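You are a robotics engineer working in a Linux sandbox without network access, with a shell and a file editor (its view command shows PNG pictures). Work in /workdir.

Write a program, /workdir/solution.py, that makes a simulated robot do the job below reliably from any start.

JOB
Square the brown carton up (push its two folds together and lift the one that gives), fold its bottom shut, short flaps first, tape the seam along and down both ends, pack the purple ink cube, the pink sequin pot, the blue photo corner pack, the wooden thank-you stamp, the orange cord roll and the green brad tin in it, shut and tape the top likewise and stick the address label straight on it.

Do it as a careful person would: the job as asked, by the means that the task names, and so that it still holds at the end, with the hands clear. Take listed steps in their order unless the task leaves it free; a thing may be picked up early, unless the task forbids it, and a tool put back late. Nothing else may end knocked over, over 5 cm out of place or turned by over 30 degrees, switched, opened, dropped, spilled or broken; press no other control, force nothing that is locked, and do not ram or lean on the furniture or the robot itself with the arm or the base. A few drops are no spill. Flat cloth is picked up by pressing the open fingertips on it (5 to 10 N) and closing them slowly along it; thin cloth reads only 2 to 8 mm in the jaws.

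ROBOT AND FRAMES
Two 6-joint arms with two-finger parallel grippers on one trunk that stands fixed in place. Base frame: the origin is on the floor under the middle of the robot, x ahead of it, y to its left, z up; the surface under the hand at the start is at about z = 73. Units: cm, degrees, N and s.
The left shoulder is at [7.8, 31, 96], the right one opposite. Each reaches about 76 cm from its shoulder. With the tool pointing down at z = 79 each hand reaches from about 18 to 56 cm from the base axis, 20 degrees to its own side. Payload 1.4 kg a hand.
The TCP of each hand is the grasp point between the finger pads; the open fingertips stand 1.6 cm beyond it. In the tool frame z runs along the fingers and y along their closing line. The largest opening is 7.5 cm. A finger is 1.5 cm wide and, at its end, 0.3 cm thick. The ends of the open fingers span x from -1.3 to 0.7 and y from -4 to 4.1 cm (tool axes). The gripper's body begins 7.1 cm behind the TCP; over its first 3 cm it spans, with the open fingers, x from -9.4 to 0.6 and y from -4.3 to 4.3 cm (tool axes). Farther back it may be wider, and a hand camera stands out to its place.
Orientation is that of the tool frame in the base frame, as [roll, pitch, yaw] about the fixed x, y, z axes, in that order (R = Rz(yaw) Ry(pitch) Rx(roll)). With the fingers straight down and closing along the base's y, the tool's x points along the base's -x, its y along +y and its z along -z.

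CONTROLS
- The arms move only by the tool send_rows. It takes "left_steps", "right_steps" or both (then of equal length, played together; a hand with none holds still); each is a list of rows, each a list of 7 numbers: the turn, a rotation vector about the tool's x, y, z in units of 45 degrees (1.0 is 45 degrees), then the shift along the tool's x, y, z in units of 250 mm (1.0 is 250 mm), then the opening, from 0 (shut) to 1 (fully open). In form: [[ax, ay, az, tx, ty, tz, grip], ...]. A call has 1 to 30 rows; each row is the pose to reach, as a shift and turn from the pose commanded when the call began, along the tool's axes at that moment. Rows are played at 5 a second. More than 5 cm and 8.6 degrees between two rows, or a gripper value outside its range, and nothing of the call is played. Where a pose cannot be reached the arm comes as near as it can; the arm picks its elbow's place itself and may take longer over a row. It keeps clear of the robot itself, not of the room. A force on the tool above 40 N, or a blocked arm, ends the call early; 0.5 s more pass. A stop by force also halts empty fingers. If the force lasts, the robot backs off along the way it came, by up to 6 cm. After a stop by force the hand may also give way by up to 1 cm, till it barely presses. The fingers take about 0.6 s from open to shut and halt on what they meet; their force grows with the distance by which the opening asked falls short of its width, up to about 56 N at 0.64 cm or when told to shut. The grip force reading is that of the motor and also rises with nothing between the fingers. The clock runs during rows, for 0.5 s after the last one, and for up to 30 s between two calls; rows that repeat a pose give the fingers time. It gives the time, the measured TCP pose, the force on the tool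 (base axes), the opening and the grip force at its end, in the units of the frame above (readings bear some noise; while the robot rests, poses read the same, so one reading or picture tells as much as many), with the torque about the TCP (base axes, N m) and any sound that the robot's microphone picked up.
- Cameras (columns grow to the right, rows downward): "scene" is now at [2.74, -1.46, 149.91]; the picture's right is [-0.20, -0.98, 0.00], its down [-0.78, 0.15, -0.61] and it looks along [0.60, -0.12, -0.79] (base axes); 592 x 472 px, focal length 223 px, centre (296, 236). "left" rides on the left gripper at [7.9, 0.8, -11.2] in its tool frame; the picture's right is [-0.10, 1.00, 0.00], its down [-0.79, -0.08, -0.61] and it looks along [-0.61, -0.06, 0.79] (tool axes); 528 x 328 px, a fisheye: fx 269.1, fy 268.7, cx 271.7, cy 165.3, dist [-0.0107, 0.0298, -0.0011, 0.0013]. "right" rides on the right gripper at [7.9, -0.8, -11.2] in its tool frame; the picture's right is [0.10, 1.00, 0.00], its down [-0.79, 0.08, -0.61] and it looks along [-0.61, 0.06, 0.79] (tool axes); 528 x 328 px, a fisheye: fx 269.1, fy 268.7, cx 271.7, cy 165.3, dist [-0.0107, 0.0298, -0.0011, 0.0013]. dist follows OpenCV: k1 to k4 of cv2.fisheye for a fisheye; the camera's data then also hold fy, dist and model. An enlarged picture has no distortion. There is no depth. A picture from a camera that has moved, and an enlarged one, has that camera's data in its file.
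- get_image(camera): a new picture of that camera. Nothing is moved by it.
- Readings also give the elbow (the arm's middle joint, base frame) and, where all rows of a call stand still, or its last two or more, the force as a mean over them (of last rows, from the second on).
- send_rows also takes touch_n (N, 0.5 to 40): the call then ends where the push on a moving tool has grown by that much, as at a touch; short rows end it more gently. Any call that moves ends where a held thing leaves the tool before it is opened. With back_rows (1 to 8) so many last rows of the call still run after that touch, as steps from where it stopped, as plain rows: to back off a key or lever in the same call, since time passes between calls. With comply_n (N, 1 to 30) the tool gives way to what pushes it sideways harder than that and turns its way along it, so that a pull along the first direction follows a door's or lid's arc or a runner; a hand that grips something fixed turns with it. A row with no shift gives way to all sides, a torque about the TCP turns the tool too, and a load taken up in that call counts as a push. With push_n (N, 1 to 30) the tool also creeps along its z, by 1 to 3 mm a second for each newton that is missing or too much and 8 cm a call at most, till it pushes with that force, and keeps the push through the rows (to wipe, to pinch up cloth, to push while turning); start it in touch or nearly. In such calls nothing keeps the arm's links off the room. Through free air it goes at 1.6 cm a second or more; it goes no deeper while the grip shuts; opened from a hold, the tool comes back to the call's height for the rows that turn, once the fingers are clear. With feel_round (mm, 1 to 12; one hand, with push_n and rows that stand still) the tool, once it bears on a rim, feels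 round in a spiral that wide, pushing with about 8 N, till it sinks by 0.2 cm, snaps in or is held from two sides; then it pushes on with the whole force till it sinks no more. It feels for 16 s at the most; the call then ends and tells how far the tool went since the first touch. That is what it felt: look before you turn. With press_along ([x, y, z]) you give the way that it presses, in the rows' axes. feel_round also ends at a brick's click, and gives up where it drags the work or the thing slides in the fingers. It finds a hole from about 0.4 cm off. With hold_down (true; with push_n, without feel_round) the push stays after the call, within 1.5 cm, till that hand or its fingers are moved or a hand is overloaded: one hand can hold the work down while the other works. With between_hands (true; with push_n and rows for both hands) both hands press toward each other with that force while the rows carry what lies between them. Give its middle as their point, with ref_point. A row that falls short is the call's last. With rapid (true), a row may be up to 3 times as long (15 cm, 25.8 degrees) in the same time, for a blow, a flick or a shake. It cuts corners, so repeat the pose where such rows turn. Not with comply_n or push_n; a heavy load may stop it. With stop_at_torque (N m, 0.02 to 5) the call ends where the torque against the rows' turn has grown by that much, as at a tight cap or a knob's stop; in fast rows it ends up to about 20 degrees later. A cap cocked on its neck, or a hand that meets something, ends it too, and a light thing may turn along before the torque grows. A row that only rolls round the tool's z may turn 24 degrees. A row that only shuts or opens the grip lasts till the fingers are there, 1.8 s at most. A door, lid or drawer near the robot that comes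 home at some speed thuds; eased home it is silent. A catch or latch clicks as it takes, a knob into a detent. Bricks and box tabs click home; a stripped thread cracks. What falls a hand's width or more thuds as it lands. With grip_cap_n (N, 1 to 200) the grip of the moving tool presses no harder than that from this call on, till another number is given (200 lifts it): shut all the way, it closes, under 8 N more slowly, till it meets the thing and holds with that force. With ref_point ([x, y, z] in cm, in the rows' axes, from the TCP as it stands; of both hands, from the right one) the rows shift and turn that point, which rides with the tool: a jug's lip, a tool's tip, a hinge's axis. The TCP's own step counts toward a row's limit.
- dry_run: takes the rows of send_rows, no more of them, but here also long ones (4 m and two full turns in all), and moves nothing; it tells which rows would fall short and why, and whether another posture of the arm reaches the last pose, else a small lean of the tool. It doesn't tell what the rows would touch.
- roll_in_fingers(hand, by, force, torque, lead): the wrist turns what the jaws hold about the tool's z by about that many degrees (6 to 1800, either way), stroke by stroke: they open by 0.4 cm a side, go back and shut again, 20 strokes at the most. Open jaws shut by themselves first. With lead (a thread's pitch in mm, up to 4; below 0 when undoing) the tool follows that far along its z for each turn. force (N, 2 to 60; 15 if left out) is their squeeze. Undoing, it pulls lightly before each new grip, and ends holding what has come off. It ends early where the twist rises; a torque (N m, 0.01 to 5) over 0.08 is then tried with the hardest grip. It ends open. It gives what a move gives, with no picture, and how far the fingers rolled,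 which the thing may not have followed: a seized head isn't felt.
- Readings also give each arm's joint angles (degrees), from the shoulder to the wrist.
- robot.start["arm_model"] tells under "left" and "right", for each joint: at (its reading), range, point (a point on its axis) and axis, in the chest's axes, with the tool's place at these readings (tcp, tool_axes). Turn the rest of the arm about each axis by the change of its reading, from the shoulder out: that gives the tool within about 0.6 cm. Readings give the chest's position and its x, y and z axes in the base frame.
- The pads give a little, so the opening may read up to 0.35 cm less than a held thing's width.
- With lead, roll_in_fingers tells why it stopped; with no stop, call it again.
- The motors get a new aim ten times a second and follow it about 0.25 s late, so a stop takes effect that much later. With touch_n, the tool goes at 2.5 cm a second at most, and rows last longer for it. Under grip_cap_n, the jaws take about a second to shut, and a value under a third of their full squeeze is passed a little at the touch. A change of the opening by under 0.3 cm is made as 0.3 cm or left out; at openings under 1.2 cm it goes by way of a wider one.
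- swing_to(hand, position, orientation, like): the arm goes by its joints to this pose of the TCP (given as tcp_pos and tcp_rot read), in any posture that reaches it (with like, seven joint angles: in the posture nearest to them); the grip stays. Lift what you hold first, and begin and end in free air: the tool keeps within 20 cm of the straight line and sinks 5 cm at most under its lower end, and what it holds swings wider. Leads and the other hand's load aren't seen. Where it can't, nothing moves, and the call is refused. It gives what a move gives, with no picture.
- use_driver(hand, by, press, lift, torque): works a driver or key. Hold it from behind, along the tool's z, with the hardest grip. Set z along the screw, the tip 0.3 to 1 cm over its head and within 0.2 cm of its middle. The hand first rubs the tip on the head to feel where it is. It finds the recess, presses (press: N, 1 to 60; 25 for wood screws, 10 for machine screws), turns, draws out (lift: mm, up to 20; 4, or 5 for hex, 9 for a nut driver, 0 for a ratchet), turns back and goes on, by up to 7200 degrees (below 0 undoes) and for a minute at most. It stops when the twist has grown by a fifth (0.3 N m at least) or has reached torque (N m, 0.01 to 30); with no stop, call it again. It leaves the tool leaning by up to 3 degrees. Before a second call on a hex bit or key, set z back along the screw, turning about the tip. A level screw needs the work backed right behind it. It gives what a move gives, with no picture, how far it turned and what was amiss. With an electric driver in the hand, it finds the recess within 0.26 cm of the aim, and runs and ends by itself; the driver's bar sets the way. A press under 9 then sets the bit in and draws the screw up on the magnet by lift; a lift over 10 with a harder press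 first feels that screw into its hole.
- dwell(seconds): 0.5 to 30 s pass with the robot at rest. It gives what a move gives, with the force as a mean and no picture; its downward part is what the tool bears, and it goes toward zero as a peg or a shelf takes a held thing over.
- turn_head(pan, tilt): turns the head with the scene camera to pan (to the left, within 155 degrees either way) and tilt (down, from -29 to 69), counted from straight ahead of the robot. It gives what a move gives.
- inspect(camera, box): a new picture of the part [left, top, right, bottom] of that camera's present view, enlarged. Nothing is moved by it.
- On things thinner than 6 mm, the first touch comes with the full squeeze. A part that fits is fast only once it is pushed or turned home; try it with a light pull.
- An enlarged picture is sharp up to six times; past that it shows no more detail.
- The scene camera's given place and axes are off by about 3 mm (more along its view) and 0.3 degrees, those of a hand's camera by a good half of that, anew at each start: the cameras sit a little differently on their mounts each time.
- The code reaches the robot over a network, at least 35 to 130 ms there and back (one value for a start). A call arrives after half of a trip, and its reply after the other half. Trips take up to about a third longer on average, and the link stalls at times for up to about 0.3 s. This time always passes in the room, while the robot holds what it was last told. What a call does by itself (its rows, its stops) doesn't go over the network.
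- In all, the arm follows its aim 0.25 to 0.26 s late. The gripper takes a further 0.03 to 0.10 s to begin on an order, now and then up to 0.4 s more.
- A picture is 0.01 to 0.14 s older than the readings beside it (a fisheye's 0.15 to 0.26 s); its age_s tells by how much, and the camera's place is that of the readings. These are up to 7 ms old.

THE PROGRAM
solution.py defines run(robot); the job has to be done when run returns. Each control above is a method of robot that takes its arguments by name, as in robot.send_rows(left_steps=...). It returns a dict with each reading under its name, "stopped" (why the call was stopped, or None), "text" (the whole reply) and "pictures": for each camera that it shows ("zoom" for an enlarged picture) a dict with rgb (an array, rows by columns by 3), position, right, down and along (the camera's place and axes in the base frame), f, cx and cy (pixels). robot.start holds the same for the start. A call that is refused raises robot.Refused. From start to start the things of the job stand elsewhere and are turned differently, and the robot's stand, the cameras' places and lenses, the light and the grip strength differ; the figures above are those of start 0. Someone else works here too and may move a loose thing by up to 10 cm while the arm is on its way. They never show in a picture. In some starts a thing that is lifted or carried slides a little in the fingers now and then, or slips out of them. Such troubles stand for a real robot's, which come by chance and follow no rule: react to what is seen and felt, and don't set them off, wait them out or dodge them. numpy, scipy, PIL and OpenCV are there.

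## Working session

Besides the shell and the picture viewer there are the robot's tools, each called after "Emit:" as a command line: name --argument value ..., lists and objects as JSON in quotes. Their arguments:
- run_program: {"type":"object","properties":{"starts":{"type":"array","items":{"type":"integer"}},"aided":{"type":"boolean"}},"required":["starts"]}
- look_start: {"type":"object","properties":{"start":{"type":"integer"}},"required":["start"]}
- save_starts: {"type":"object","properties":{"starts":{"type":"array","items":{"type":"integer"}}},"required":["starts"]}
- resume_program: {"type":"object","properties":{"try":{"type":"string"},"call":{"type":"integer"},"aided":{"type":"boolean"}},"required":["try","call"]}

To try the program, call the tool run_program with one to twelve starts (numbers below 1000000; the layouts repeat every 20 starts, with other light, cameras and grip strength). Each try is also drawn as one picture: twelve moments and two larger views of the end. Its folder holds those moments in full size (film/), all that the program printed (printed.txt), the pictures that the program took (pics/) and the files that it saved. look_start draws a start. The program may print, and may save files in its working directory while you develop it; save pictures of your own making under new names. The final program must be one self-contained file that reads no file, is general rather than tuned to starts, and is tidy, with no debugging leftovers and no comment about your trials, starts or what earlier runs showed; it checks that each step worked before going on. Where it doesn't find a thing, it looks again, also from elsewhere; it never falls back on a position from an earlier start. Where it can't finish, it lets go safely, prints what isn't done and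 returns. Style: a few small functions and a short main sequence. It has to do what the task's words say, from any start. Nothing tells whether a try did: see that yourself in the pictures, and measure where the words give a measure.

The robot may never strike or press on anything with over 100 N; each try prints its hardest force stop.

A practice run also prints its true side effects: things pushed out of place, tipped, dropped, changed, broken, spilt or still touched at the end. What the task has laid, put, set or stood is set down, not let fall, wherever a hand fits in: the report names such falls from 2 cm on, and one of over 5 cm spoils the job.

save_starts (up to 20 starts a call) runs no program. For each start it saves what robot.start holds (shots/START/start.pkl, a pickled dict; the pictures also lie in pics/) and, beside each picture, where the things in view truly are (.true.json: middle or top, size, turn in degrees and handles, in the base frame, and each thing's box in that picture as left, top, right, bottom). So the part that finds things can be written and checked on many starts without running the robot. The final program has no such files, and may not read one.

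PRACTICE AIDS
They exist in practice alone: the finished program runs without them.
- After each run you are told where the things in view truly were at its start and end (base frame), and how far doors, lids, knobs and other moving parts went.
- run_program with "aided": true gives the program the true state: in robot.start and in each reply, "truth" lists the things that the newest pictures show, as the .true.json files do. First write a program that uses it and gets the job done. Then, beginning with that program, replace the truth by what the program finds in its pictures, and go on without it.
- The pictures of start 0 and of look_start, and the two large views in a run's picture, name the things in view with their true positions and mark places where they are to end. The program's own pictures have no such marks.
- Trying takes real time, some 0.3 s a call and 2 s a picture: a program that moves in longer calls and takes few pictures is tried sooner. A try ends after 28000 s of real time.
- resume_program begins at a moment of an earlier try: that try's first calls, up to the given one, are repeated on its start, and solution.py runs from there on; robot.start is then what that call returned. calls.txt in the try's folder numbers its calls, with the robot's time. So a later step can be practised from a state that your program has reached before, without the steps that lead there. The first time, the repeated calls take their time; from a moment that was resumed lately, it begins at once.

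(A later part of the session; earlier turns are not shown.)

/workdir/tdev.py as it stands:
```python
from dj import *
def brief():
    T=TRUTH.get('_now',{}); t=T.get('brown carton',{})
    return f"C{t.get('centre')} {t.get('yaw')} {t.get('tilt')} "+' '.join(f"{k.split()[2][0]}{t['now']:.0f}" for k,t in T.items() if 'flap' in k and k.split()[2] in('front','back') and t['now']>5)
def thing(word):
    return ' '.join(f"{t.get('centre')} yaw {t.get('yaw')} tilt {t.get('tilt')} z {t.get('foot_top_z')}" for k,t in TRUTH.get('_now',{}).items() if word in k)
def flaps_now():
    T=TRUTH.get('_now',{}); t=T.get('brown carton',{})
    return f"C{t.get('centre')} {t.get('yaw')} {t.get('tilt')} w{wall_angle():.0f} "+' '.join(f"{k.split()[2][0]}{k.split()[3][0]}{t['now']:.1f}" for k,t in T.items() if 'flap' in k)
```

```bash
cd /workdir && ls && wc -l core.py aid.py cam.py see.py box.py job.py tape.py items.py label.py cal.py main.py dj.py tdev.py t4.py && cat mk.sh
```

```text
aid.py
b1.py
b2.py
b3.py
b4.py
box.py
c1.py
c2.py
c3.py
cal.py
cam.py
core.py
dj.py
ed.py
g1.py
g2.py
h4.py
items.py
job.py
k1.py
k2.py
k3.py
k4.py
k5.py
k6.py
k7.py
k8.py
k9.py
label.py
last.sh
lb1.py
main.py
mk.sh
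mont.py
off.py
offplan.py
old
pics
pk1.py
q1.py
q2.py
q3.py
rooms
runs
s2.py
see.py
shots
solution.py
start0
t0.py
t1.py
t2.py
t3.py
t4.py
t5.py
t6.py
t7.py
t8.py
tape.py
tdev.py
v2.py
v3.py
v4.py
v5.py
v6.py
v7.py
v8.py
w1.py
   324 core.py
    58 aid.py
    51 cam.py
   149 see.py
   194 box.py
   367 job.py
   259 tape.py
   208 items.py
   106 label.py
   107 cal.py
   134 main.py
    29 dj.py
     9 tdev.py
     9 t4.py
  2004 total
#!/bin/bash
cat core.py aid.py cam.py see.py box.py job.py tape.py items.py label.py cal.py main.py dj.py tdev.py "$@" | grep -v '^from \(base\|dev\|col\|core\|aid\|cam\|see\|job\|box\|tape\|items\|label\|cal\|main\|tdev\|dj\) import' > /workdir/solution.py; cd /workdir; python3 -c "import solution"
```

```bash
cd /workdir && cat core.py cam.py
```

```text
import collections
import contextlib
import itertools

import cv2
import numpy as np
from scipy import ndimage, optimize
from scipy.spatial.transform import Rotation

X, Y, Z = np.eye(3)
TABLE = 73.0
HANDS = ("left", "right")
SIDE = {"left": 1, "right": -1}


class Failed(Exception):
    """A step of the job did not work."""


# ---------------------------------------------------------------- geometry

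def vec(*values):
    return np.array(values, float)


def unit(v):
    return v / np.linalg.norm(v, axis=-1, keepdims=True)


def rot(axis, degrees):
    return Rotation.from_rotvec(np.multiply.outer(np.radians(degrees), axis)).as_matrix()


def turn_between(a, b):
    return np.degrees(Rotation.from_matrix(a.T @ b).magnitude())


def sin(degrees):
    return np.sin(np.radians(degrees))


def cos(degrees):
    return np.cos(np.radians(degrees))


def heading(v):
    return np.degrees(np.arctan2(v[..., 1], v[..., 0]))


def wrap(degrees, period=360):
    return (degrees + period / 2) % period - period / 2


DOWN = rot(Y, 180)


def tool(yaw=0, lean=0, pitch=0, roll=0):
    """Fingers down, rolled, their tips pitched ahead and leant to the left, all turned by yaw."""
    return rot(Z, yaw) @ rot(X, lean) @ rot(Y, -pitch) @ DOWN @ rot(Z, roll)


# ---------------------------------------------------------------- the arms' model

LIMITS = vec((-148, 173), (-88, 118), (2, 175), (-88, 88), (2, 178), (-118, 118))
STIFFNESS = vec(250, 250, 250, 12.5, 12.5, 10)
UPPER_ARM, FOREARM, WRIST_LINK, WRIST = 26.4, 25.224, 7.4, vec(-4.4, 0, -16.63)
TRIM = {hand: np.zeros(9) for hand in HANDS}  # what each arm's readings lack: six joint angles and a shift
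AS_READ = np.zeros(9)
PARK = {"left": vec(-10, -35, 120, 75, 90, 0), "right": vec(-65, -20, 110, 70, 90, 0)}


def forward(hand, q, trim=None):
    """Tool position and axes, and points along the arm, for arrays of joint angles."""
    s, trim = -SIDE[hand], TRIM[hand] if trim is None else trim
    q1, q2, q3, q4, q5, q6 = np.moveaxis((q + trim[:6])[..., None], -2, 0)
    out, across = cos(q1) * X + sin(s * q1) * Y, cos(q1) * Y - sin(s * q1) * X

    def rising(angle):
        return cos(angle) * out + sin(angle) * Z

    shoulder = vec(6, -30 * s, 96) + trim[6:] + 2 * out
    elbow = shoulder + UPPER_ARM * rising(90 - q2)
    joint = elbow + FOREARM * rising(103.76 - q2 - q3)
    link, up = rising(90 - q2 - q3 - q4), rising(180 - q2 - q3 - q4)
    wrist = joint + WRIST_LINK * link
    z = sin(q5) * link + s * cos(q5) * across
    x = np.cross(up, z) * sin(s * q6) - up * cos(q6)
    axes = np.stack([x, np.cross(z, x), z], -1)
    back = elbow + 5 * rising(180 - q2 - q3)
    arm = [wrist, wrist + 5.5 * up, joint, (joint + wrist + 5 * up) / 2, (elbow + back) / 2]
    arm += [joint + (back - joint) * t for t in (.25, .5, .75)]
    return wrist - axes @ WRIST, axes, np.stack(arm, -2)


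def inverse(hand, p, axes, trim=None):
    """Joint angles for arrays of tool poses, and the degrees left to the nearest limit."""
    s, trim = -SIDE[hand], TRIM[hand] if trim is None else trim
    w = p + axes @ WRIST - vec(6, -30 * s, 96) - trim[6:]
    out = unit(w * (1, 1, 0))
    x, y, z = np.moveaxis(axes, -1, 0)
    pitch = np.degrees(np.arctan2(-z[..., 2], (z * out).sum(-1)))
    up = sin(pitch)[..., None] * out + cos(pitch)[..., None] * Z
    r = (w * out).sum(-1) - 2 - WRIST_LINK * cos(pitch)
    h = w[..., 2] + WRIST_LINK * sin(pitch)
    d = np.hypot(r, h)
    bend = np.arccos(np.clip((d * d + UPPER_ARM ** 2 - FOREARM ** 2) / (2 * d * UPPER_ARM), -1, 1))
    q2 = 90 - np.degrees(np.arctan2(h, r) + bend)
    q3 = 103.76 - q2 - np.degrees(np.arctan2(h - UPPER_ARM * cos(q2), r - UPPER_ARM * sin(q2)))
    q5 = np.degrees(np.arccos(np.clip(s * (z * np.cross(Z, out)).sum(-1), -1, 1)))
    q6 = np.degrees(np.arctan2(s * (y * up).sum(-1), -(x * up).sum(-1)))
    q = np.stack([s * heading(w), q2, q3, wrap(pitch - q2 - q3 + 90), q5, q6], -1) - trim[:6]
    margin = np.minimum(q - LIMITS[:, 0], LIMITS[:, 1] - q).min(-1)
    return q, np.minimum(margin, (51.2 - d) * 10)


def retrimmed(hand, pose, old, new):
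    """A tool pose that holds for the old trim, as it is for the new one."""
    q = inverse(hand, *pose[:2], old)[0]
    before, after = forward(hand, q, old), forward(hand, q, new)
    return pose[0] + after[0] - before[0], after[1] @ before[1].T @ pose[1]


def braced(hand, p, axes, *loads):
    """The pose to command so that the soft arm stays at (p, axes) while it exerts (force, tool point) loads."""
    q = inverse(hand, p, axes)[0]
    places, frames, _ = forward(hand, q + np.degrees(1e-4) * np.eye(6))
    torque = sum((places + frames @ at - p - axes @ at) @ force for force, at in loads) * 100
    return forward(hand, np.clip(q + np.degrees(torque / STIFFNESS), LIMITS[:, 0] + .5, LIMITS[:, 1] - .5))[:2]


def balls(hand, q, grip, extra=()):
    """The arm and the hand, without the fingertips, as balls: their middles and radii."""
    p, axes, arm = forward(hand, q)
    parts = [(-4.4, 0, -10, 3.1), (-4.4, 0, -13, 3.1), (-8.2, 0, -9.3, 1.7), (8, 0, -11.7, 2), (3.5, 0, -11.7, 1)]
    parts += [(x, y, -7, 1.3) for x in (-8.4, -4.4, -.6) for y in (-3.1, 0, 3.1)]
    for s, (x, z, radius) in itertools.product((1, -1), ((-8.3, -5.8, 1.3), (-.7, -5.8, 1.3), (-4.6, -3.6, .9), (-.4, -3.3, .9))):
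        parts.append((x, s * (grip * 3.75 + radius), z, radius))
    parts = np.array(parts + list(extra))
    middles = p[..., None, :] + np.einsum("...ij,kj->...ki", axes, parts[:, :3])
    return np.concatenate([middles, arm], -2), np.concatenate([parts[:, 3], (3.3, 4.2, 4.5, 4, 6, 4, 4.2, 4.5)])


def block(middle, half, axes=np.eye(3), rounding=0.0):
    return np.asarray(middle, float), np.asarray(half, float), axes, rounding


BODY = [block((0, 0, 83.5), (17.2, 45, 5)), block((0, 0, 120), (0, 0, 40), rounding=3.5),
        block((6, 30, 92), (0, 0, 5), rounding=6), block((6, -30, 92), (0, 0, 5), rounding=6)]


def arm_blocks(hand, poses, extra=(), spare=3.0):
    """The room that an arm claims from the other one in these poses."""
    return [block(middle, (0, 0, 0), rounding=radius + spare) for pose in poses
            for middle, radius in zip(*balls(hand, inverse(hand, *pose)[0], .4, extra))]


def clearance(middles, radii, blocks):
    """The least gap between the balls and the blocks."""
    points, gap = np.array(middles.reshape(-1, 3).T, np.float32, order="C"), np.inf
    for middle, half, axes, rounding in blocks:
        d = np.abs(np.float32(axes.T) @ points - np.float32(middle @ axes)[:, None]) - np.float32(half)[:, None]
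        gap = np.minimum(gap, np.sqrt((np.maximum(d, 0) ** 2).sum(0)) + np.minimum(d.max(0), 0) - np.float32(rounding))
    return (gap.reshape(middles.shape[:-1]) - radii).min(-1)


def hardship(hand, paths, grip, blocks, extra=(), room=1.5):
    """For each list of poses, how near it comes to the joints' limits or to the blocks: 0 if not at all."""
    q, margin = inverse(hand, *(np.array([[pose[i] for pose in path] for path in paths]) for i in (0, 1)))
    margin, gap = margin.min(-1), clearance(*balls(hand, q, grip, extra), blocks).min(-1)
    LAST["margin"], LAST["gap"] = margin, gap
    return (np.maximum(0, 15 - margin) * 2 + np.maximum(0, 4 - margin) * 50
            + np.maximum(0, room - gap) * 30 + np.maximum(0, .4 - gap) * 200)


def easiest(hand, options, poses, grip, blocks, cost=lambda *option: 0, extra=(), room=1.5):
    """Of all combinations of options, the one whose poses(...) keep best within reach and clear of the blocks."""
    options = list(itertools.product(*options))
    scores = hardship(hand, [poses(*option) for option in options], grip, blocks, extra, room)
    best = int(np.argmin(scores + [cost(*option) for option in options]))
    note("easiest", hand, options[best], "margin", LAST["margin"][best].round(), "gap", LAST["gap"][best].round(1))
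    return options[best]


def free_way(hand, start, goal, grip, blocks, extra, seed):
    """Joint angles from start to goal, by way of the posture that keeps the way short and clear."""
    extra = list(extra) + [(-.3, s * grip * 3.75, .6, 1.2) for s in (1, -1)]
    random = np.random.default_rng(seed)
    vias = start + (goal - start) * random.uniform(.1, .9, (240, 1))
    vias += random.normal(size=(240, 6)) * (25, 30, 30, 25, 15, 15) * np.linspace(0, 1.3, 240)[:, None]
    vias = np.clip(vias, LIMITS[:, 0] + (0, 30, 25, 3, 10, 3), LIMITS[:, 1] - (0, 0, 20, 3, 10, 3))[:, None]
    t = np.linspace(0, 1, 13)[1:, None]
    ways = np.concatenate([start + (vias - start) * t, vias + (goal - vias) * t], 1)
    middles, radii = balls(hand, ways, grip, extra)
    length = np.linalg.norm(np.diff(middles[..., [0, -9], :], axis=1), axis=-1).sum((1, 2))
    lack = np.maximum(0, 4 - clearance(middles, radii, blocks))
    cramped = np.maximum(0, 24 - np.linalg.norm(middles[..., -8, :2] - (6, 30 * SIDE[hand]), axis=-1)).max(1)
    cramped += np.maximum(0, 3 - inverse(hand, *forward(hand, ways)[:2])[1]).max(1)
    best = int(np.argmin(length / 2 + (lack ** 2).sum(1) * 3 + lack.max(1) * 30 + cramped * 10))
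    if lack[best].max() > 3: note("TIGHT way", hand, 4 - lack[best].max(), lack[best].argmax())
    return ways[best]


# ---------------------------------------------------------------- moving

class Arms:
    """The robot, with the pose and the grip that each hand was last told."""

    def __init__(self, robot):
        self.robot, self.reading = robot, robot.start
        self.aim = {hand: self.pose(hand) for hand in HANDS}
        self.grip = {hand: min(1.0, self.opening(hand) / 7.5) for hand in HANDS}
        self.load = dict.fromkeys(HANDS, ())

    def call(self, name, **arguments):
        try:
            reply = getattr(self.robot, name)(**arguments)
        except self.robot.Refused as refusal:
            raise Failed(f"the robot refused a call: {refusal}")
        if "left_tcp_pos" in reply:
            self.reading = reply
        return reply

    def read_pose(self, hand):
        axes = Rotation.from_euler("xyz", self.reading[hand + "_tcp_rot"], degrees=True).as_matrix()
        return np.array(self.reading[hand + "_tcp_pos"], float), axes

    def pose(self, hand):
        return retrimmed(hand, self.read_pose(hand), AS_READ, TRIM[hand])

    def point(self, hand, at):
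        p, axes = self.pose(hand)
        return p + axes @ at

    def force(self, hand):
        return np.array(self.reading[hand + "_contact_force"], float)

    def opening(self, hand):
        return self.reading[hand + "_opening"]

    def holds(self, hand):
        return self.grip[hand] == 0 and self.opening(hand) > 1.7

    def heard(self, sound):
        return sum(line.count(sound) for line in self.reading["text"].splitlines() if line.startswith("heard"))

    def play(self, paths, step=3.0, turn=7.0, **options):
        """Take the hands together through their lists of poses (position, axes[, grip]); False if stopped."""
        count = max(len(path) for path in paths.values())
        rows = {hand: [(*self.aim[hand], self.grip[hand])] for hand in paths}
        for i in range(count):
            legs = {hand: (rows[hand][-1], path[min(i, len(path) - 1)]) for hand, path in paths.items()}
            parts = max(max(np.linalg.norm(b[0] - a[0]) / step, turn_between(a[1], b[1]) / turn) for a, b in legs.values())
            parts = max(1, int(np.ceil(parts)))
            for hand, (a, b) in legs.items():
                swing = Rotation.from_matrix(a[1].T @ b[1]).as_rotvec()
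                for t in np.arange(1, parts + 1) / parts:
                    axes = a[1] @ Rotation.from_rotvec(swing * t).as_matrix()
                    rows[hand].append((a[0] + (b[0] - a[0]) * t, axes, b[2] if len(b) > 2 else a[2]))
        check_rows(rows)
        for first in range(1, len(next(iter(rows.values()))), 30):
            steps = {}
            for hand in paths:
                chunk = rows[hand][first - 1:first + 30]
                (p0, axes0, _), *told = [(*retrimmed(hand, row, TRIM[hand], AS_READ), row[2]) for row in chunk]
                steps[hand + "_steps"] = [
                    [*(Rotation.from_matrix(axes0.T @ axes).as_rotvec(degrees=True) / 45).tolist(),
                     *(axes0.T @ (p - p0) / 25).tolist(), float(grip)] for p, axes, grip in told]
                self.aim[hand], self.grip[hand] = chunk[-1][:2], chunk[-1][2]
            reply = self.call("send_rows", **steps, **options)
            if reply["stopped"] or "out of reach" in reply["text"]:
                note("STOPPED", reply["stopped"] or re.findall(".*out of reach.*", reply["text"]))
                before, self.aim = self.aim, {hand: self.pose(hand) for hand in HANDS}
                for hand in set(HANDS) - set(paths):
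                    if np.linalg.norm(before[hand][0] - self.aim[hand][0]) > 1:
                        self.play({hand: [before[hand]]}, 1)
                return False
        return True

    def shift(self, step=3.0, **given):
        shifts = {hand: given.pop(hand) for hand in HANDS if hand in given}
        return self.play({hand: [(self.aim[hand][0] + by, self.aim[hand][1])] for hand, by in shifts.items()}, step, **given)

    def jaws(self, **grips):
        return self.play({hand: [(*self.aim[hand], grip)] * 3 for hand, grip in grips.items()})

    def travel(self, hand, goal, grip, blocks):
        """Bring a hand through free air, round the blocks and the other arm, to its goal pose."""
        other, = set(HANDS) - {hand}
        if inverse(hand, *goal)[1] < -4:
            raise Failed(f"the {hand} hand does not reach there")
        blocks = blocks + arm_blocks(other, [self.pose(other)], self.load[other])
        for seed in range(3):
            ends = inverse(hand, *self.aim[hand])[0], inverse(hand, *goal)[0]
            way = free_way(hand, *ends, max(grip, self.grip[hand]), blocks, self.load[hand], seed)
            if self.play({hand: [(*pose, grip) for pose in zip(*forward(hand, way)[:2])]}, 4.3, 7.4):
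                return
        raise Failed("an arm does not get through")

    def settle(self, goals, tolerance=.12):
        """Correct the commands for sag and friction until the hands read as at their goals (position, axes)."""
        for _ in range(3):
            errors = {hand: goal[0] - self.pose(hand)[0] for hand, goal in goals.items()}
            errors = {hand: error for hand, error in errors.items() if np.linalg.norm(error) > tolerance}
            if errors:
                self.shift(**{hand: np.clip(error * .8, -1, 1) for hand, error in errors.items()})

    def track(self, goals, at, offsets):
        """Move to the goals plus the offsets, and add to these what the tools' points `at` still fall short."""
        moved = self.play({hand: [(p + offsets[hand], axes)] for hand, (p, axes) in goals.items()}, 1.5)
        for hand, (p, axes) in goals.items():
            offsets[hand] = offsets[hand] + np.clip(.8 * (p + axes @ at[hand] - self.point(hand, at[hand])), -.8, .8)
        return moved

    def touch_down(self, hand, at, reach=3.0):
        """Lower the hand until the tool's point `at` no longer follows; the height that it then reads."""
        start, free = self.point(hand, at)[2], self.force(hand)[2]
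        for depth in np.arange(.3, reach, .3):
            before = self.point(hand, at)[2]
            self.shift(**{hand: -.3 * Z})
            height, push = self.point(hand, at)[2], self.force(hand)[2] - free
            note("touch", hand[0], round(depth, 1), round(before - height, 2), round(height, 2), self.force(hand))
            if push > 7 or push > 2.5 and before - height < .1 and height > start - depth + .2:
                return height
        raise Failed("a hand did not find the surface under it")
from core import *


# ---------------------------------------------------------------- cameras

def project(picture, points):
    """Pixels (column, row) of points."""
    d = points - picture["position"]
    across, ahead = np.stack([d @ picture["right"], d @ picture["down"]], -1), (d @ picture["along"])[..., None]
    if "dist" not in picture:
        return vec(picture["cx"], picture["cy"]) + picture["f"] * across / ahead
    angle = np.arctan2(np.linalg.norm(across, axis=-1, keepdims=True), ahead)
    radius = angle * np.polyval([*picture["dist"][::-1], 1], angle ** 2)
    return vec(picture["cx"], picture["cy"]) + unit(across) * radius * (picture["f"], picture["fy"])


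def carried(picture, old, new):
    """The picture with its camera taken along from an old pose of the hand to a new one."""
    turn = new[1] @ old[1].T
    return dict(picture, position=new[0] + turn @ (picture["position"] - old[0]),
                **{axis: turn @ picture[axis] for axis in ("right", "down", "along")})


def at_height(picture, pixels, z):
    """The points at height z that these pixels show."""
    across = (pixels - vec(picture["cx"], picture["cy"])) / picture["f"]
    rays = across @ np.array([picture["right"], picture["down"]]) + picture["along"]
    return picture["position"] + rays * (z - picture["position"][2]) / rays[..., 2:]


def corners(middle, half, axes=np.eye(3)):
    return middle + (np.array(list(itertools.product((-1, 1), repeat=3))) * half) @ axes.T


class Eye:
    """The head camera, aimed at the table."""

    def __init__(self, arms, pan, tilt):
        self.arms = arms
        arms.call("turn_head", pan=pan, tilt=tilt)
        self.whole = arms.call("get_image", camera="scene")["pictures"]["scene"]

    def look(self, points):
        """An enlarged picture that holds these points."""
        size = vec(*self.whole["rgb"].shape[1::-1])
        pixels = project(self.whole, points)
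        low, high = pixels.min(0), pixels.max(0)
        half = size * np.clip(((high - low) / size).max(), 1 / 6, 1) / 2
        middle = np.clip((low + high) / 2, half, size - half)
        box = np.concatenate([middle - half, middle + half]).round().astype(int).tolist()
        return self.arms.call("inspect", camera="scene", box=box)["pictures"]["zoom"]
```

```bash
cd /workdir && cat see.py box.py
```

```text
from cam import *


# ---------------------------------------------------------------- finding things

HUB, ROLLER, ROLLER_RADIUS = vec(3.7, .85, 5.3), vec(14.1, -5, 2.85), 1.25


def shades(picture):
    """Images of log brightness, warmth (red over blue) and greenness."""
    red, green, blue = np.log(cv2.GaussianBlur(picture["rgb"].astype(np.float32), (0, 0), .8) + 4).transpose(2, 0, 1)
    return green, red - blue, green - (red + blue) / 2


def sample(image, pixels):
    return ndimage.map_coordinates(image, np.moveaxis(pixels[..., ::-1], -1, 0), order=1, mode="nearest")


def search(score, guess, spread, first=4000, rounds=12):
    """The parameters near guess with the best score(parameters, coarseness), and that score."""
    random = np.random.default_rng(0)
    tried = guess + random.uniform(-1, 1, (first, len(guess))) * spread
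    for coarseness in np.geomspace(1, .15, rounds):
        scores = score(tried, coarseness)
        best = tried[np.argsort(-scores)[:20]]
        width = np.minimum(best.std(0), np.asarray(spread) * .2) + np.asarray(spread) * .01 * coarseness
        others = best[random.integers(0, 20, 300) * random.integers(0, 2, 300)]
        others = others + random.normal(size=others.shape) * width * random.random((300, 1)) * 2
        tried = np.concatenate([best, guess + np.clip(others - guess, -1.3 * np.array(spread), 1.3 * np.array(spread))])
    return best[0], score(best[:1], .5)[0]


def contrast(picture, image, points, outward):
    """How clearly the image is higher inside an outline than outside, on average over the outline's points."""
    inner, outer = (sample(image, project(picture, points + s * outward)) for s in (-1, 1))
    return np.tanh(inner - outer).mean(-1)


def ring(first=0, last=345, count=24):
    return rot(Z, np.linspace(first, last, count)) @ X


def find_rectangle(picture, image, z, half, guess, spread, sides=(0, 1, 2, 3), band=1.6, first=12000):
    """(x, y, yaw) of a level rectangle that is higher in the image than its surroundings by 1, and how well it fits."""
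    outward = np.repeat(vec(-X, Y, X, -Y)[list(sides)], 12, 0)
    outline = (outward + np.cross(Z, outward) * np.tile(np.linspace(-.9, .9, 12), len(sides))[:, None]) * (*half, 0)

    def score(poses, coarseness):
        places, turns = np.column_stack([poses[:, :2], np.full(len(poses), z)])[:, None], rot(Z, -poses[:, 2])
        return contrast(picture, image, places + outline @ turns, band * coarseness * outward @ turns)

    return search(score, guess, spread, first)


def blobs(mask, least):
    """The pixels (column, row) of each connected part of the mask, the largest first."""
    labels, count = ndimage.label(ndimage.binary_opening(mask))
    sizes = np.bincount(labels.ravel(), minlength=2)[1:]
    return [np.argwhere(labels == i + 1)[:, ::-1].astype(float) for i in np.argsort(-sizes) if sizes[i] >= least]


def find_gun(picture):
    """Origin and axes of the tape gun on the table, from its teal hub within the roll and its teal handle, or None."""
    _, warmth, greenness = shades(picture)
    teal = (warmth < -.55) & (greenness > .12)
    handle = np.array(list(itertools.product(range(-15, -3), (-2.8, -1.7, -.6), (1.4, 2.9, 4.4)))) - HUB
    turns = rot(Z, np.arange(-180, 180, .5))
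    for part in blobs(teal, 100):
        centre, width, _ = cv2.minAreaRect(np.float32(at_height(picture, part, TABLE + 5.4)[:, :2]))
        hub = vec(*centre, TABLE + HUB[2])
        if 5 < min(width) <= max(width) < 9 and np.median(sample(warmth, project(picture, hub + 4.6 * ring()))) > .5:
            fits = ndimage.gaussian_filter1d(sample(teal * 1., project(picture, hub + handle @ turns.transpose(0, 2, 1))).mean(1), 4)
            if fits.max() > .2:
                return hub - turns[fits.argmax()] @ HUB, turns[fits.argmax()]
    return None


def fit_pose(picture, outlines, origin, axes, spread):
    """Origin and axes, near these, at which a thing's outlines (image, points, outward) fit best, and how well."""
    def moved(changes):
        return origin + changes[..., :3], Rotation.from_rotvec(changes[..., 3:], degrees=True).as_matrix() @ axes

    def score(changes, coarseness):
        origins, turned = moved(changes)
        turned = turned.transpose(0, 2, 1)
        fits = [contrast(picture, image, origins[:, None] + points @ turned, outward @ turned * coarseness)
                for image, points, outward in outlines]
        return np.mean(fits, 0) - ((changes / spread) ** 2).sum(1) * .009

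    change, fit = search(score, np.zeros(6), spread, 12000, 24)
    note("pose", change, fit * 100)
    return *moved(change), fit


def find_held_gun(picture, origin, axes):
    """Origin and axes of the gun in the hand, which are near these, from the outlines of its hub, tape and roller."""
    light, warmth, _ = shades(picture)
    rim = unit(np.cross((origin + axes @ ROLLER - picture["position"]) @ axes, Z))
    rim, span = rim * np.sign(rim[0]), np.linspace(vec(10.5, -.65, 2.85), vec(13, -5.55, 2.85), 10)
    outlines = [(warmth / .6, HUB + 3.85 * ring(), -ring())] * 2
    outlines += [(-light / .5, ROLLER + 2.45 * Z + 1.2 * ring(), ring()),
                 (warmth / .5, span + 2.42 * Z, Z[None]), (warmth / .5, span - 2.42 * Z, -Z[None]),
                 (warmth / .5, ROLLER + 1.27 * rim + np.linspace(-2, 2, 10)[:, None] * Z, rim[None])]
    *seen, fit = fit_pose(picture, outlines, origin, axes, (2.5, 2.5, 2.5, 5.5, 5.5, 5.5))
    return seen if fit > .66 else (origin, axes)


def find_label(picture, guess, spread):
    """Middle and axes of the label on its feeder; x runs along the label, away from its free end."""
    (x, y, yaw), fit = find_rectangle(picture, shades(picture)[0] / .6, TABLE + 7.5, (5.7, 3.8), guess, spread, band=.9)
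    if fit < .55:
        raise Failed("the label is not in view")
    return vec(x, y, TABLE + 7.5), rot(Z, yaw)


class Room:
    """The table and the things round the carton."""

    def __init__(self, picture):
        light, warmth, _ = shades(picture)
        grid = np.stack(np.meshgrid(np.arange(15, 60, .25), np.arange(-70, 30), [TABLE], indexing="ij"), -1)[:, :, 0]
        profile = np.median(sample(light, project(picture, grid)), 1)
        self.edge = 16.3 + np.argmax(profile[4:] - profile[:-4]) / 4
        self.warmth = np.percentile(sample(warmth, project(picture, grid[grid[:, 0, 0] > self.edge])), 40)
        self.gun = find_gun(picture)
        if not self.gun:
            raise Failed("the tape gun is not in view")
        self.label = find_label(picture, vec(self.edge + 28, 12, 0), (14, 18, 35))
        (x, y, yaw), _ = find_rectangle(picture, -light / .6, TABLE + .8, (7.9, 11.6), vec(self.edge + 13, 16, 0), (12, 18, 90), first=24000)
        self.tray = block((x, y, TABLE), (7.9, 11.6, 1), rot(Z, yaw))
        coolness = np.maximum(self.warmth + .03 - warmth, 0) / .12
        (x, y, yaw), _ = find_rectangle(picture, coolness, TABLE, (2, 21), vec(self.edge + 42, -18, 0), (12, 22, 30), (0, 0, 0, 1, 3), 1.2)
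        leaning = rot(Z, yaw) @ rot(Y, 30)
        self.card = block(vec(x, y, TABLE) + leaning @ vec(-.1, 0, 13.8), (2, 22, 16), leaning)
        self.packed, self.gun_there = False, True

    def blocks(self):
        """What the arms have to keep clear of, but for the carton."""
        (label, along), (tray, half, across, _) = self.label, self.tray
        things = [block((self.edge + 50, 0, TABLE - 10), (51, 100, 10)), *BODY,
                  block((80, 66, 100), (50, 20, 50)), self.card,
                  block(label + along @ vec(2.6, 0, -3.8), (5.9, 6, 3.8), along), block(label, (5.7, 3.8, .1), along),
                  self.tray, block(tray, (6.1, 10, 1 if self.packed else 3.4), across)]
        if self.gun_there:
            origin, axes = self.gun
            things += [block(origin + axes @ vec(3.7, .85, 2.7), (5, 2.1, 2.8), axes @ rot(Z, a)) for a in (0, 45, 90, 135)]
            things += [block(origin + axes @ vec(-8.9, -1.7, 2.9), (6.5, 1.2, 1.7), axes),
                       block(origin + axes @ vec(12, -2.5, 2.8), (4.5, 1.5, 2.8), axes @ rot(Z, -55))]
        return things
from see import *


# ---------------------------------------------------------------- the carton

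LONG, WIDE, HIGH, FLAP, CARD = 22.0, 15.0, 10.1, 7.5, .35
FLAT, LYING, BOTTOM_UP, LYING_TAPED, UPRIGHT = range(5)
OPEN, HALF_SHUT, AJAR, SHUT = (0, 0, 0, 0), (0, 0, 90, 90), (50, 50, 90, 90), (90, 90, 90, 90)


class Carton:
    """The carton on the table: x runs away from the robot, y along its long walls, z up from the table."""

    def __init__(self, x, y, yaw, stance, flaps=OPEN, skew=0.0):
        self.foot, self.yaw, self.axes = vec(x, y, TABLE), yaw, rot(Z, yaw)
        self.stance, self.flaps, self.skew, self.progress = stance, flaps, skew, (stance, sum(flaps))
        self.rim = HIGH + FLAP * (stance == BOTTOM_UP)
        self.top = self.rim + .3

    def folded(self, flaps):
        return Carton(*self.foot[:2], self.yaw, self.stance, flaps)

    def toward(self, other, share):
        return Carton(*(self.foot + (other.foot - self.foot) * share)[:2], self.yaw + (other.yaw - self.yaw) * share, self.stance)

    def off(self, other):
        """How far it is from the other place: the distance, plus 0.4 cm for each degree."""
        return np.linalg.norm(self.foot - other.foot) + .4 * abs(self.yaw - other.yaw)

    def at(self, x, y, z):
        return self.foot + self.axes @ vec(x, y, z)

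    def box(self, low, high):
        low, high = vec(*low), vec(*high)
        return block(self.at(*(low + high) / 2), (high - low) / 2, self.axes)

    def blocks(self):
        """The room that the carton takes."""
        if self.stance == FLAT:
            return [self.box((-12.6, -26, 0), (12.6, 11, 1.2))]
        if self.stance in (LYING, LYING_TAPED):
            return [self.box((-12.6, -11.4, 0), (12.6 if self.stance == LYING else 5.4, 11.4, 15.7))]
        return [self.box((-7.9, -11.4, 0), (7.9, 11.4, self.top + FLAP * cos(min(self.flaps))))]


def panels(stance, shapes):
    """Corners of the four walls and their flaps, hinge first, for rows of (x, y, yaw, skew, four flap angles)."""
    outward, reach = vec(-X, X, Y, -Y), vec(WIDE, WIDE, LONG, LONG)[:, None] / 2 + CARD
    along = np.cross(Z, outward) * (reach[::-1] - .2)
    low = FLAP if stance in (LYING, BOTTOM_UP) else .2
    rim = np.broadcast_to(outward * reach + (low + HIGH) * Z, (len(shapes), 4, 3))
    flaps = FLAP * (cos(shapes[:, 4:, None]) * Z - sin(shapes[:, 4:, None]) * outward)
    quads = np.concatenate([np.stack([rim - along, rim + along, rim + along + way, rim - along + way], 2)
                            for way in (-(low + HIGH) * Z, flaps)], 1)
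    quads[..., 1] += quads[..., 0] * sin(shapes[:, 3, None, None])
    if stance in (LYING, LYING_TAPED):
        quads = (quads - (low + HIGH / 2) * Z) @ rot(Y, 90) + (WIDE / 2 + CARD) * Z
    if stance == FLAT:
        quads = vec((-12.6, -25.9, .9), (-12.6, 10.9, .9), (12.6, 10.9, .9), (12.6, -25.9, .9))
    return quads @ rot(Z, -shapes[:, 2])[:, None] + (shapes[:, :3] * (1, 1, 0) + TABLE * Z)[:, None, None]


def in_sight(eye, points, quads):
    """Which points are hidden from the eye by none of the quadrangles."""
    sides = np.stack(np.broadcast_arrays((quads[:, 1] - quads[:, 0]), quads[:, 3] - quads[:, 0], unit(points - eye)[:, None]), -1)
    u, v, depth = np.moveaxis((np.linalg.pinv(sides) @ (points[:, None] - quads[:, 0])[..., None])[..., 0], -1, 0)
    return ~((np.abs(u - .5) < .51) & (np.abs(v - .5) < .51) & (depth > .7)).any(1)


def find_carton(picture, guess, reach, table):
    """The carton near the guess, and how well its edges fit those in the picture that border on something warmer than the table."""
    light, warmth, _ = shades(picture)
    brown = np.maximum(np.clip((warmth - table - .03) / .08, 0, 1), np.clip((light - 5.1) * 2, 0, .6))
    eye, shape = picture["position"], vec(*guess.foot[:2], guess.yaw, 0, *guess.flaps)
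    edges = [(panel, side, (side + 1) % 4, t) for panel in range(8) for side in range(4)
             if side or panel > 3 and guess.flaps[panel - 4]
             for t in np.linspace(.12, .88, 4 if side % 2 else 9 - panel % 4 // 2 * 3)]
    if guess.stance == FLAT:
        edges = [(0, side, (side + 1) % 4, t) for side in range(4) for t in np.linspace(.05, .95, 12)]

    def outline(shapes, chosen):
        quads, (panel, first, last) = panels(guess.stance, shapes), chosen[:, :3].T.astype(int)
        ways = quads[:, panel, last] - quads[:, panel, first]
        return quads[:, panel, first] + ways * chosen[:, 3:], ways

    for band, spread, count in ((1.6, (reach, reach, 3 * reach, 0, 0, 0, 0, 0), 1300 + 2 * int(reach) ** 3),
                                (.9, (1, 1, 4, 8, 20, 20, 20, 20), 1000)):
        chosen = np.array(edges)
        chosen = chosen[in_sight(eye, outline(shape[None], chosen)[0][0], panels(guess.stance, shape[None])[0])]

        def score(shapes, coarseness):
            points, ways = outline(shapes, chosen)
            across = unit(np.cross(ways, points - eye)) * band * coarseness
            pixels = project(picture, np.stack([points - across, points + across]))
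            steps = [np.diff(sample(image, pixels), axis=0)[0] / size for image, size in ((light, .5), (warmth, .13))]
            fits = np.tanh(np.hypot(*steps)) * (.2 + .8 * sample(brown, pixels).max(0))
            return fits.mean(1) - np.abs(shapes[:, 3:] - (0, *guess.flaps)).sum(1) * 3e-4

        shape, fit = search(score, shape, spread, count, 16)
    return Carton(*shape[:3], guess.stance, guess.flaps, shape[3]), fit


# ---------------------------------------------------------------- what all steps share

class Job:
    """The arms, the head camera and what is known of the table."""

    def __init__(self, robot):
        self.arms, self.tries = Arms(robot), 0

    def look_round(self):
        for hand in HANDS:
            self.arms.travel(hand, forward(hand, PARK[hand])[:2], 1, [block((50, 0, TABLE - 10), (100, 100, 20))])
        for pan, tilt in ((-15, 55), (-25, 50), (-5, 60)):
            self.eye = Eye(self.arms, pan, tilt)
            try:
                self.room = Room(self.eye.look(corners(vec(48, -15, TABLE), (32, 55, 0))))
                self.gun_home = self.gun_stand = self.room.gun
                return self.locate(Carton(self.room.edge + 18, -17, 0, FLAT), reach=18)
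            except Failed as failure:
                print("Looking again:", failure)
        raise Failed("the things of the job are not all in view")

    def look_at_carton(self, guesses, reach):
        return self.eye.look(np.concatenate([corners(middle, half + (reach / 2 + 2, reach / 2 + 2, 1), axes)
                                             for guess in guesses for middle, half, axes, _ in guess.blocks()]))

    def locate(self, *guesses, reach=12):
        """Find the carton as the one of these guesses that fits a new picture best."""
        for reach in (reach, 22):
            picture = self.look_at_carton(guesses, reach)
            found = [find_carton(picture, guess, reach, self.room.warmth) for guess in guesses]
            carton, fit = max(found, key=lambda each: each[1])
            seen(carton, picture, guesses, [f for _, f in found])
            if fit > .52:
                self.carton = carton
                return
        raise Failed("the carton is not in view")

    def confirm(self):
        """See that the carton has stayed where it was while the hands came."""
        picture = self.look_at_carton([self.carton], 12)
        (_, here), (carton, there) = (find_carton(picture, self.carton, reach, self.room.warmth) for reach in (.5, 12))
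        seen(carton, picture, [self.carton], [there]); note("confirm", here * 100, there * 100)
        if there > max(.52, here + .05) and carton.off(self.carton) > 3.5:
            raise Failed("the carton has been moved")

    def locate_gun(self):
        for middle, half in ((self.room.gun[0] + 3 * Z, (24, 22, 3)), (vec(48, -25, TABLE), (32, 55, 0))):
            gun = find_gun(self.eye.look(corners(middle, half)))
            if gun:
                self.room.gun = gun
                return gun
        raise Failed("the tape gun is not in view")

    def blocks(self):
        return self.room.blocks() + self.carton.blocks()

    def travel(self, hand, goal, grip):
        self.arms.travel(hand, goal, grip, self.blocks())

    def park(self, *hands):
        for hand in hands or HANDS:
            goal = forward(hand, PARK[hand])[:2]
            if np.linalg.norm(self.arms.aim[hand][0] - goal[0]) > 1:
                self.travel(hand, goal, self.arms.grip[hand])

    def beside_tray(self, x, y, yaw, stance):
        """The carton at this place, or as much farther right as keeps it off the tray."""
        tray = self.room.tray
        while True:
            carton = Carton(x, y, yaw, stance)
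            room, = carton.blocks()
            if min(clearance(corners(*a[:3]), 0, [b]) for a, b in ((room, tray), (tray, room))) > 2.3:
                return carton
            y -= .5

    def lying_place(self):
        """Where the carton can lean to the left, and the left hand gets at its near end."""
        carton = self.carton
        return Carton(np.clip(carton.foot[0], max(42, self.room.edge + 12), 51), -22.5, np.clip(carton.yaw, -10, 0), LYING)

    def middle_place(self, stance):
        """Where both hands reach into the carton."""
        far = max(0, self.room.edge - 32)
        return self.beside_tray(41 + 1.1 * far, -15.5 + .5 * far, 3 + 1.8 * far, stance)

    def taping_place(self, stance):
        """Where the right arm passes the left one with the gun."""
        return self.beside_tray(max(42, self.room.edge + 11), -18.5, 37, stance)

    def packing_place(self):
        """Where the right hand fits into the carton either way round."""
        return Carton(max(42, self.room.edge + 10), -25, 7, UPRIGHT)
```

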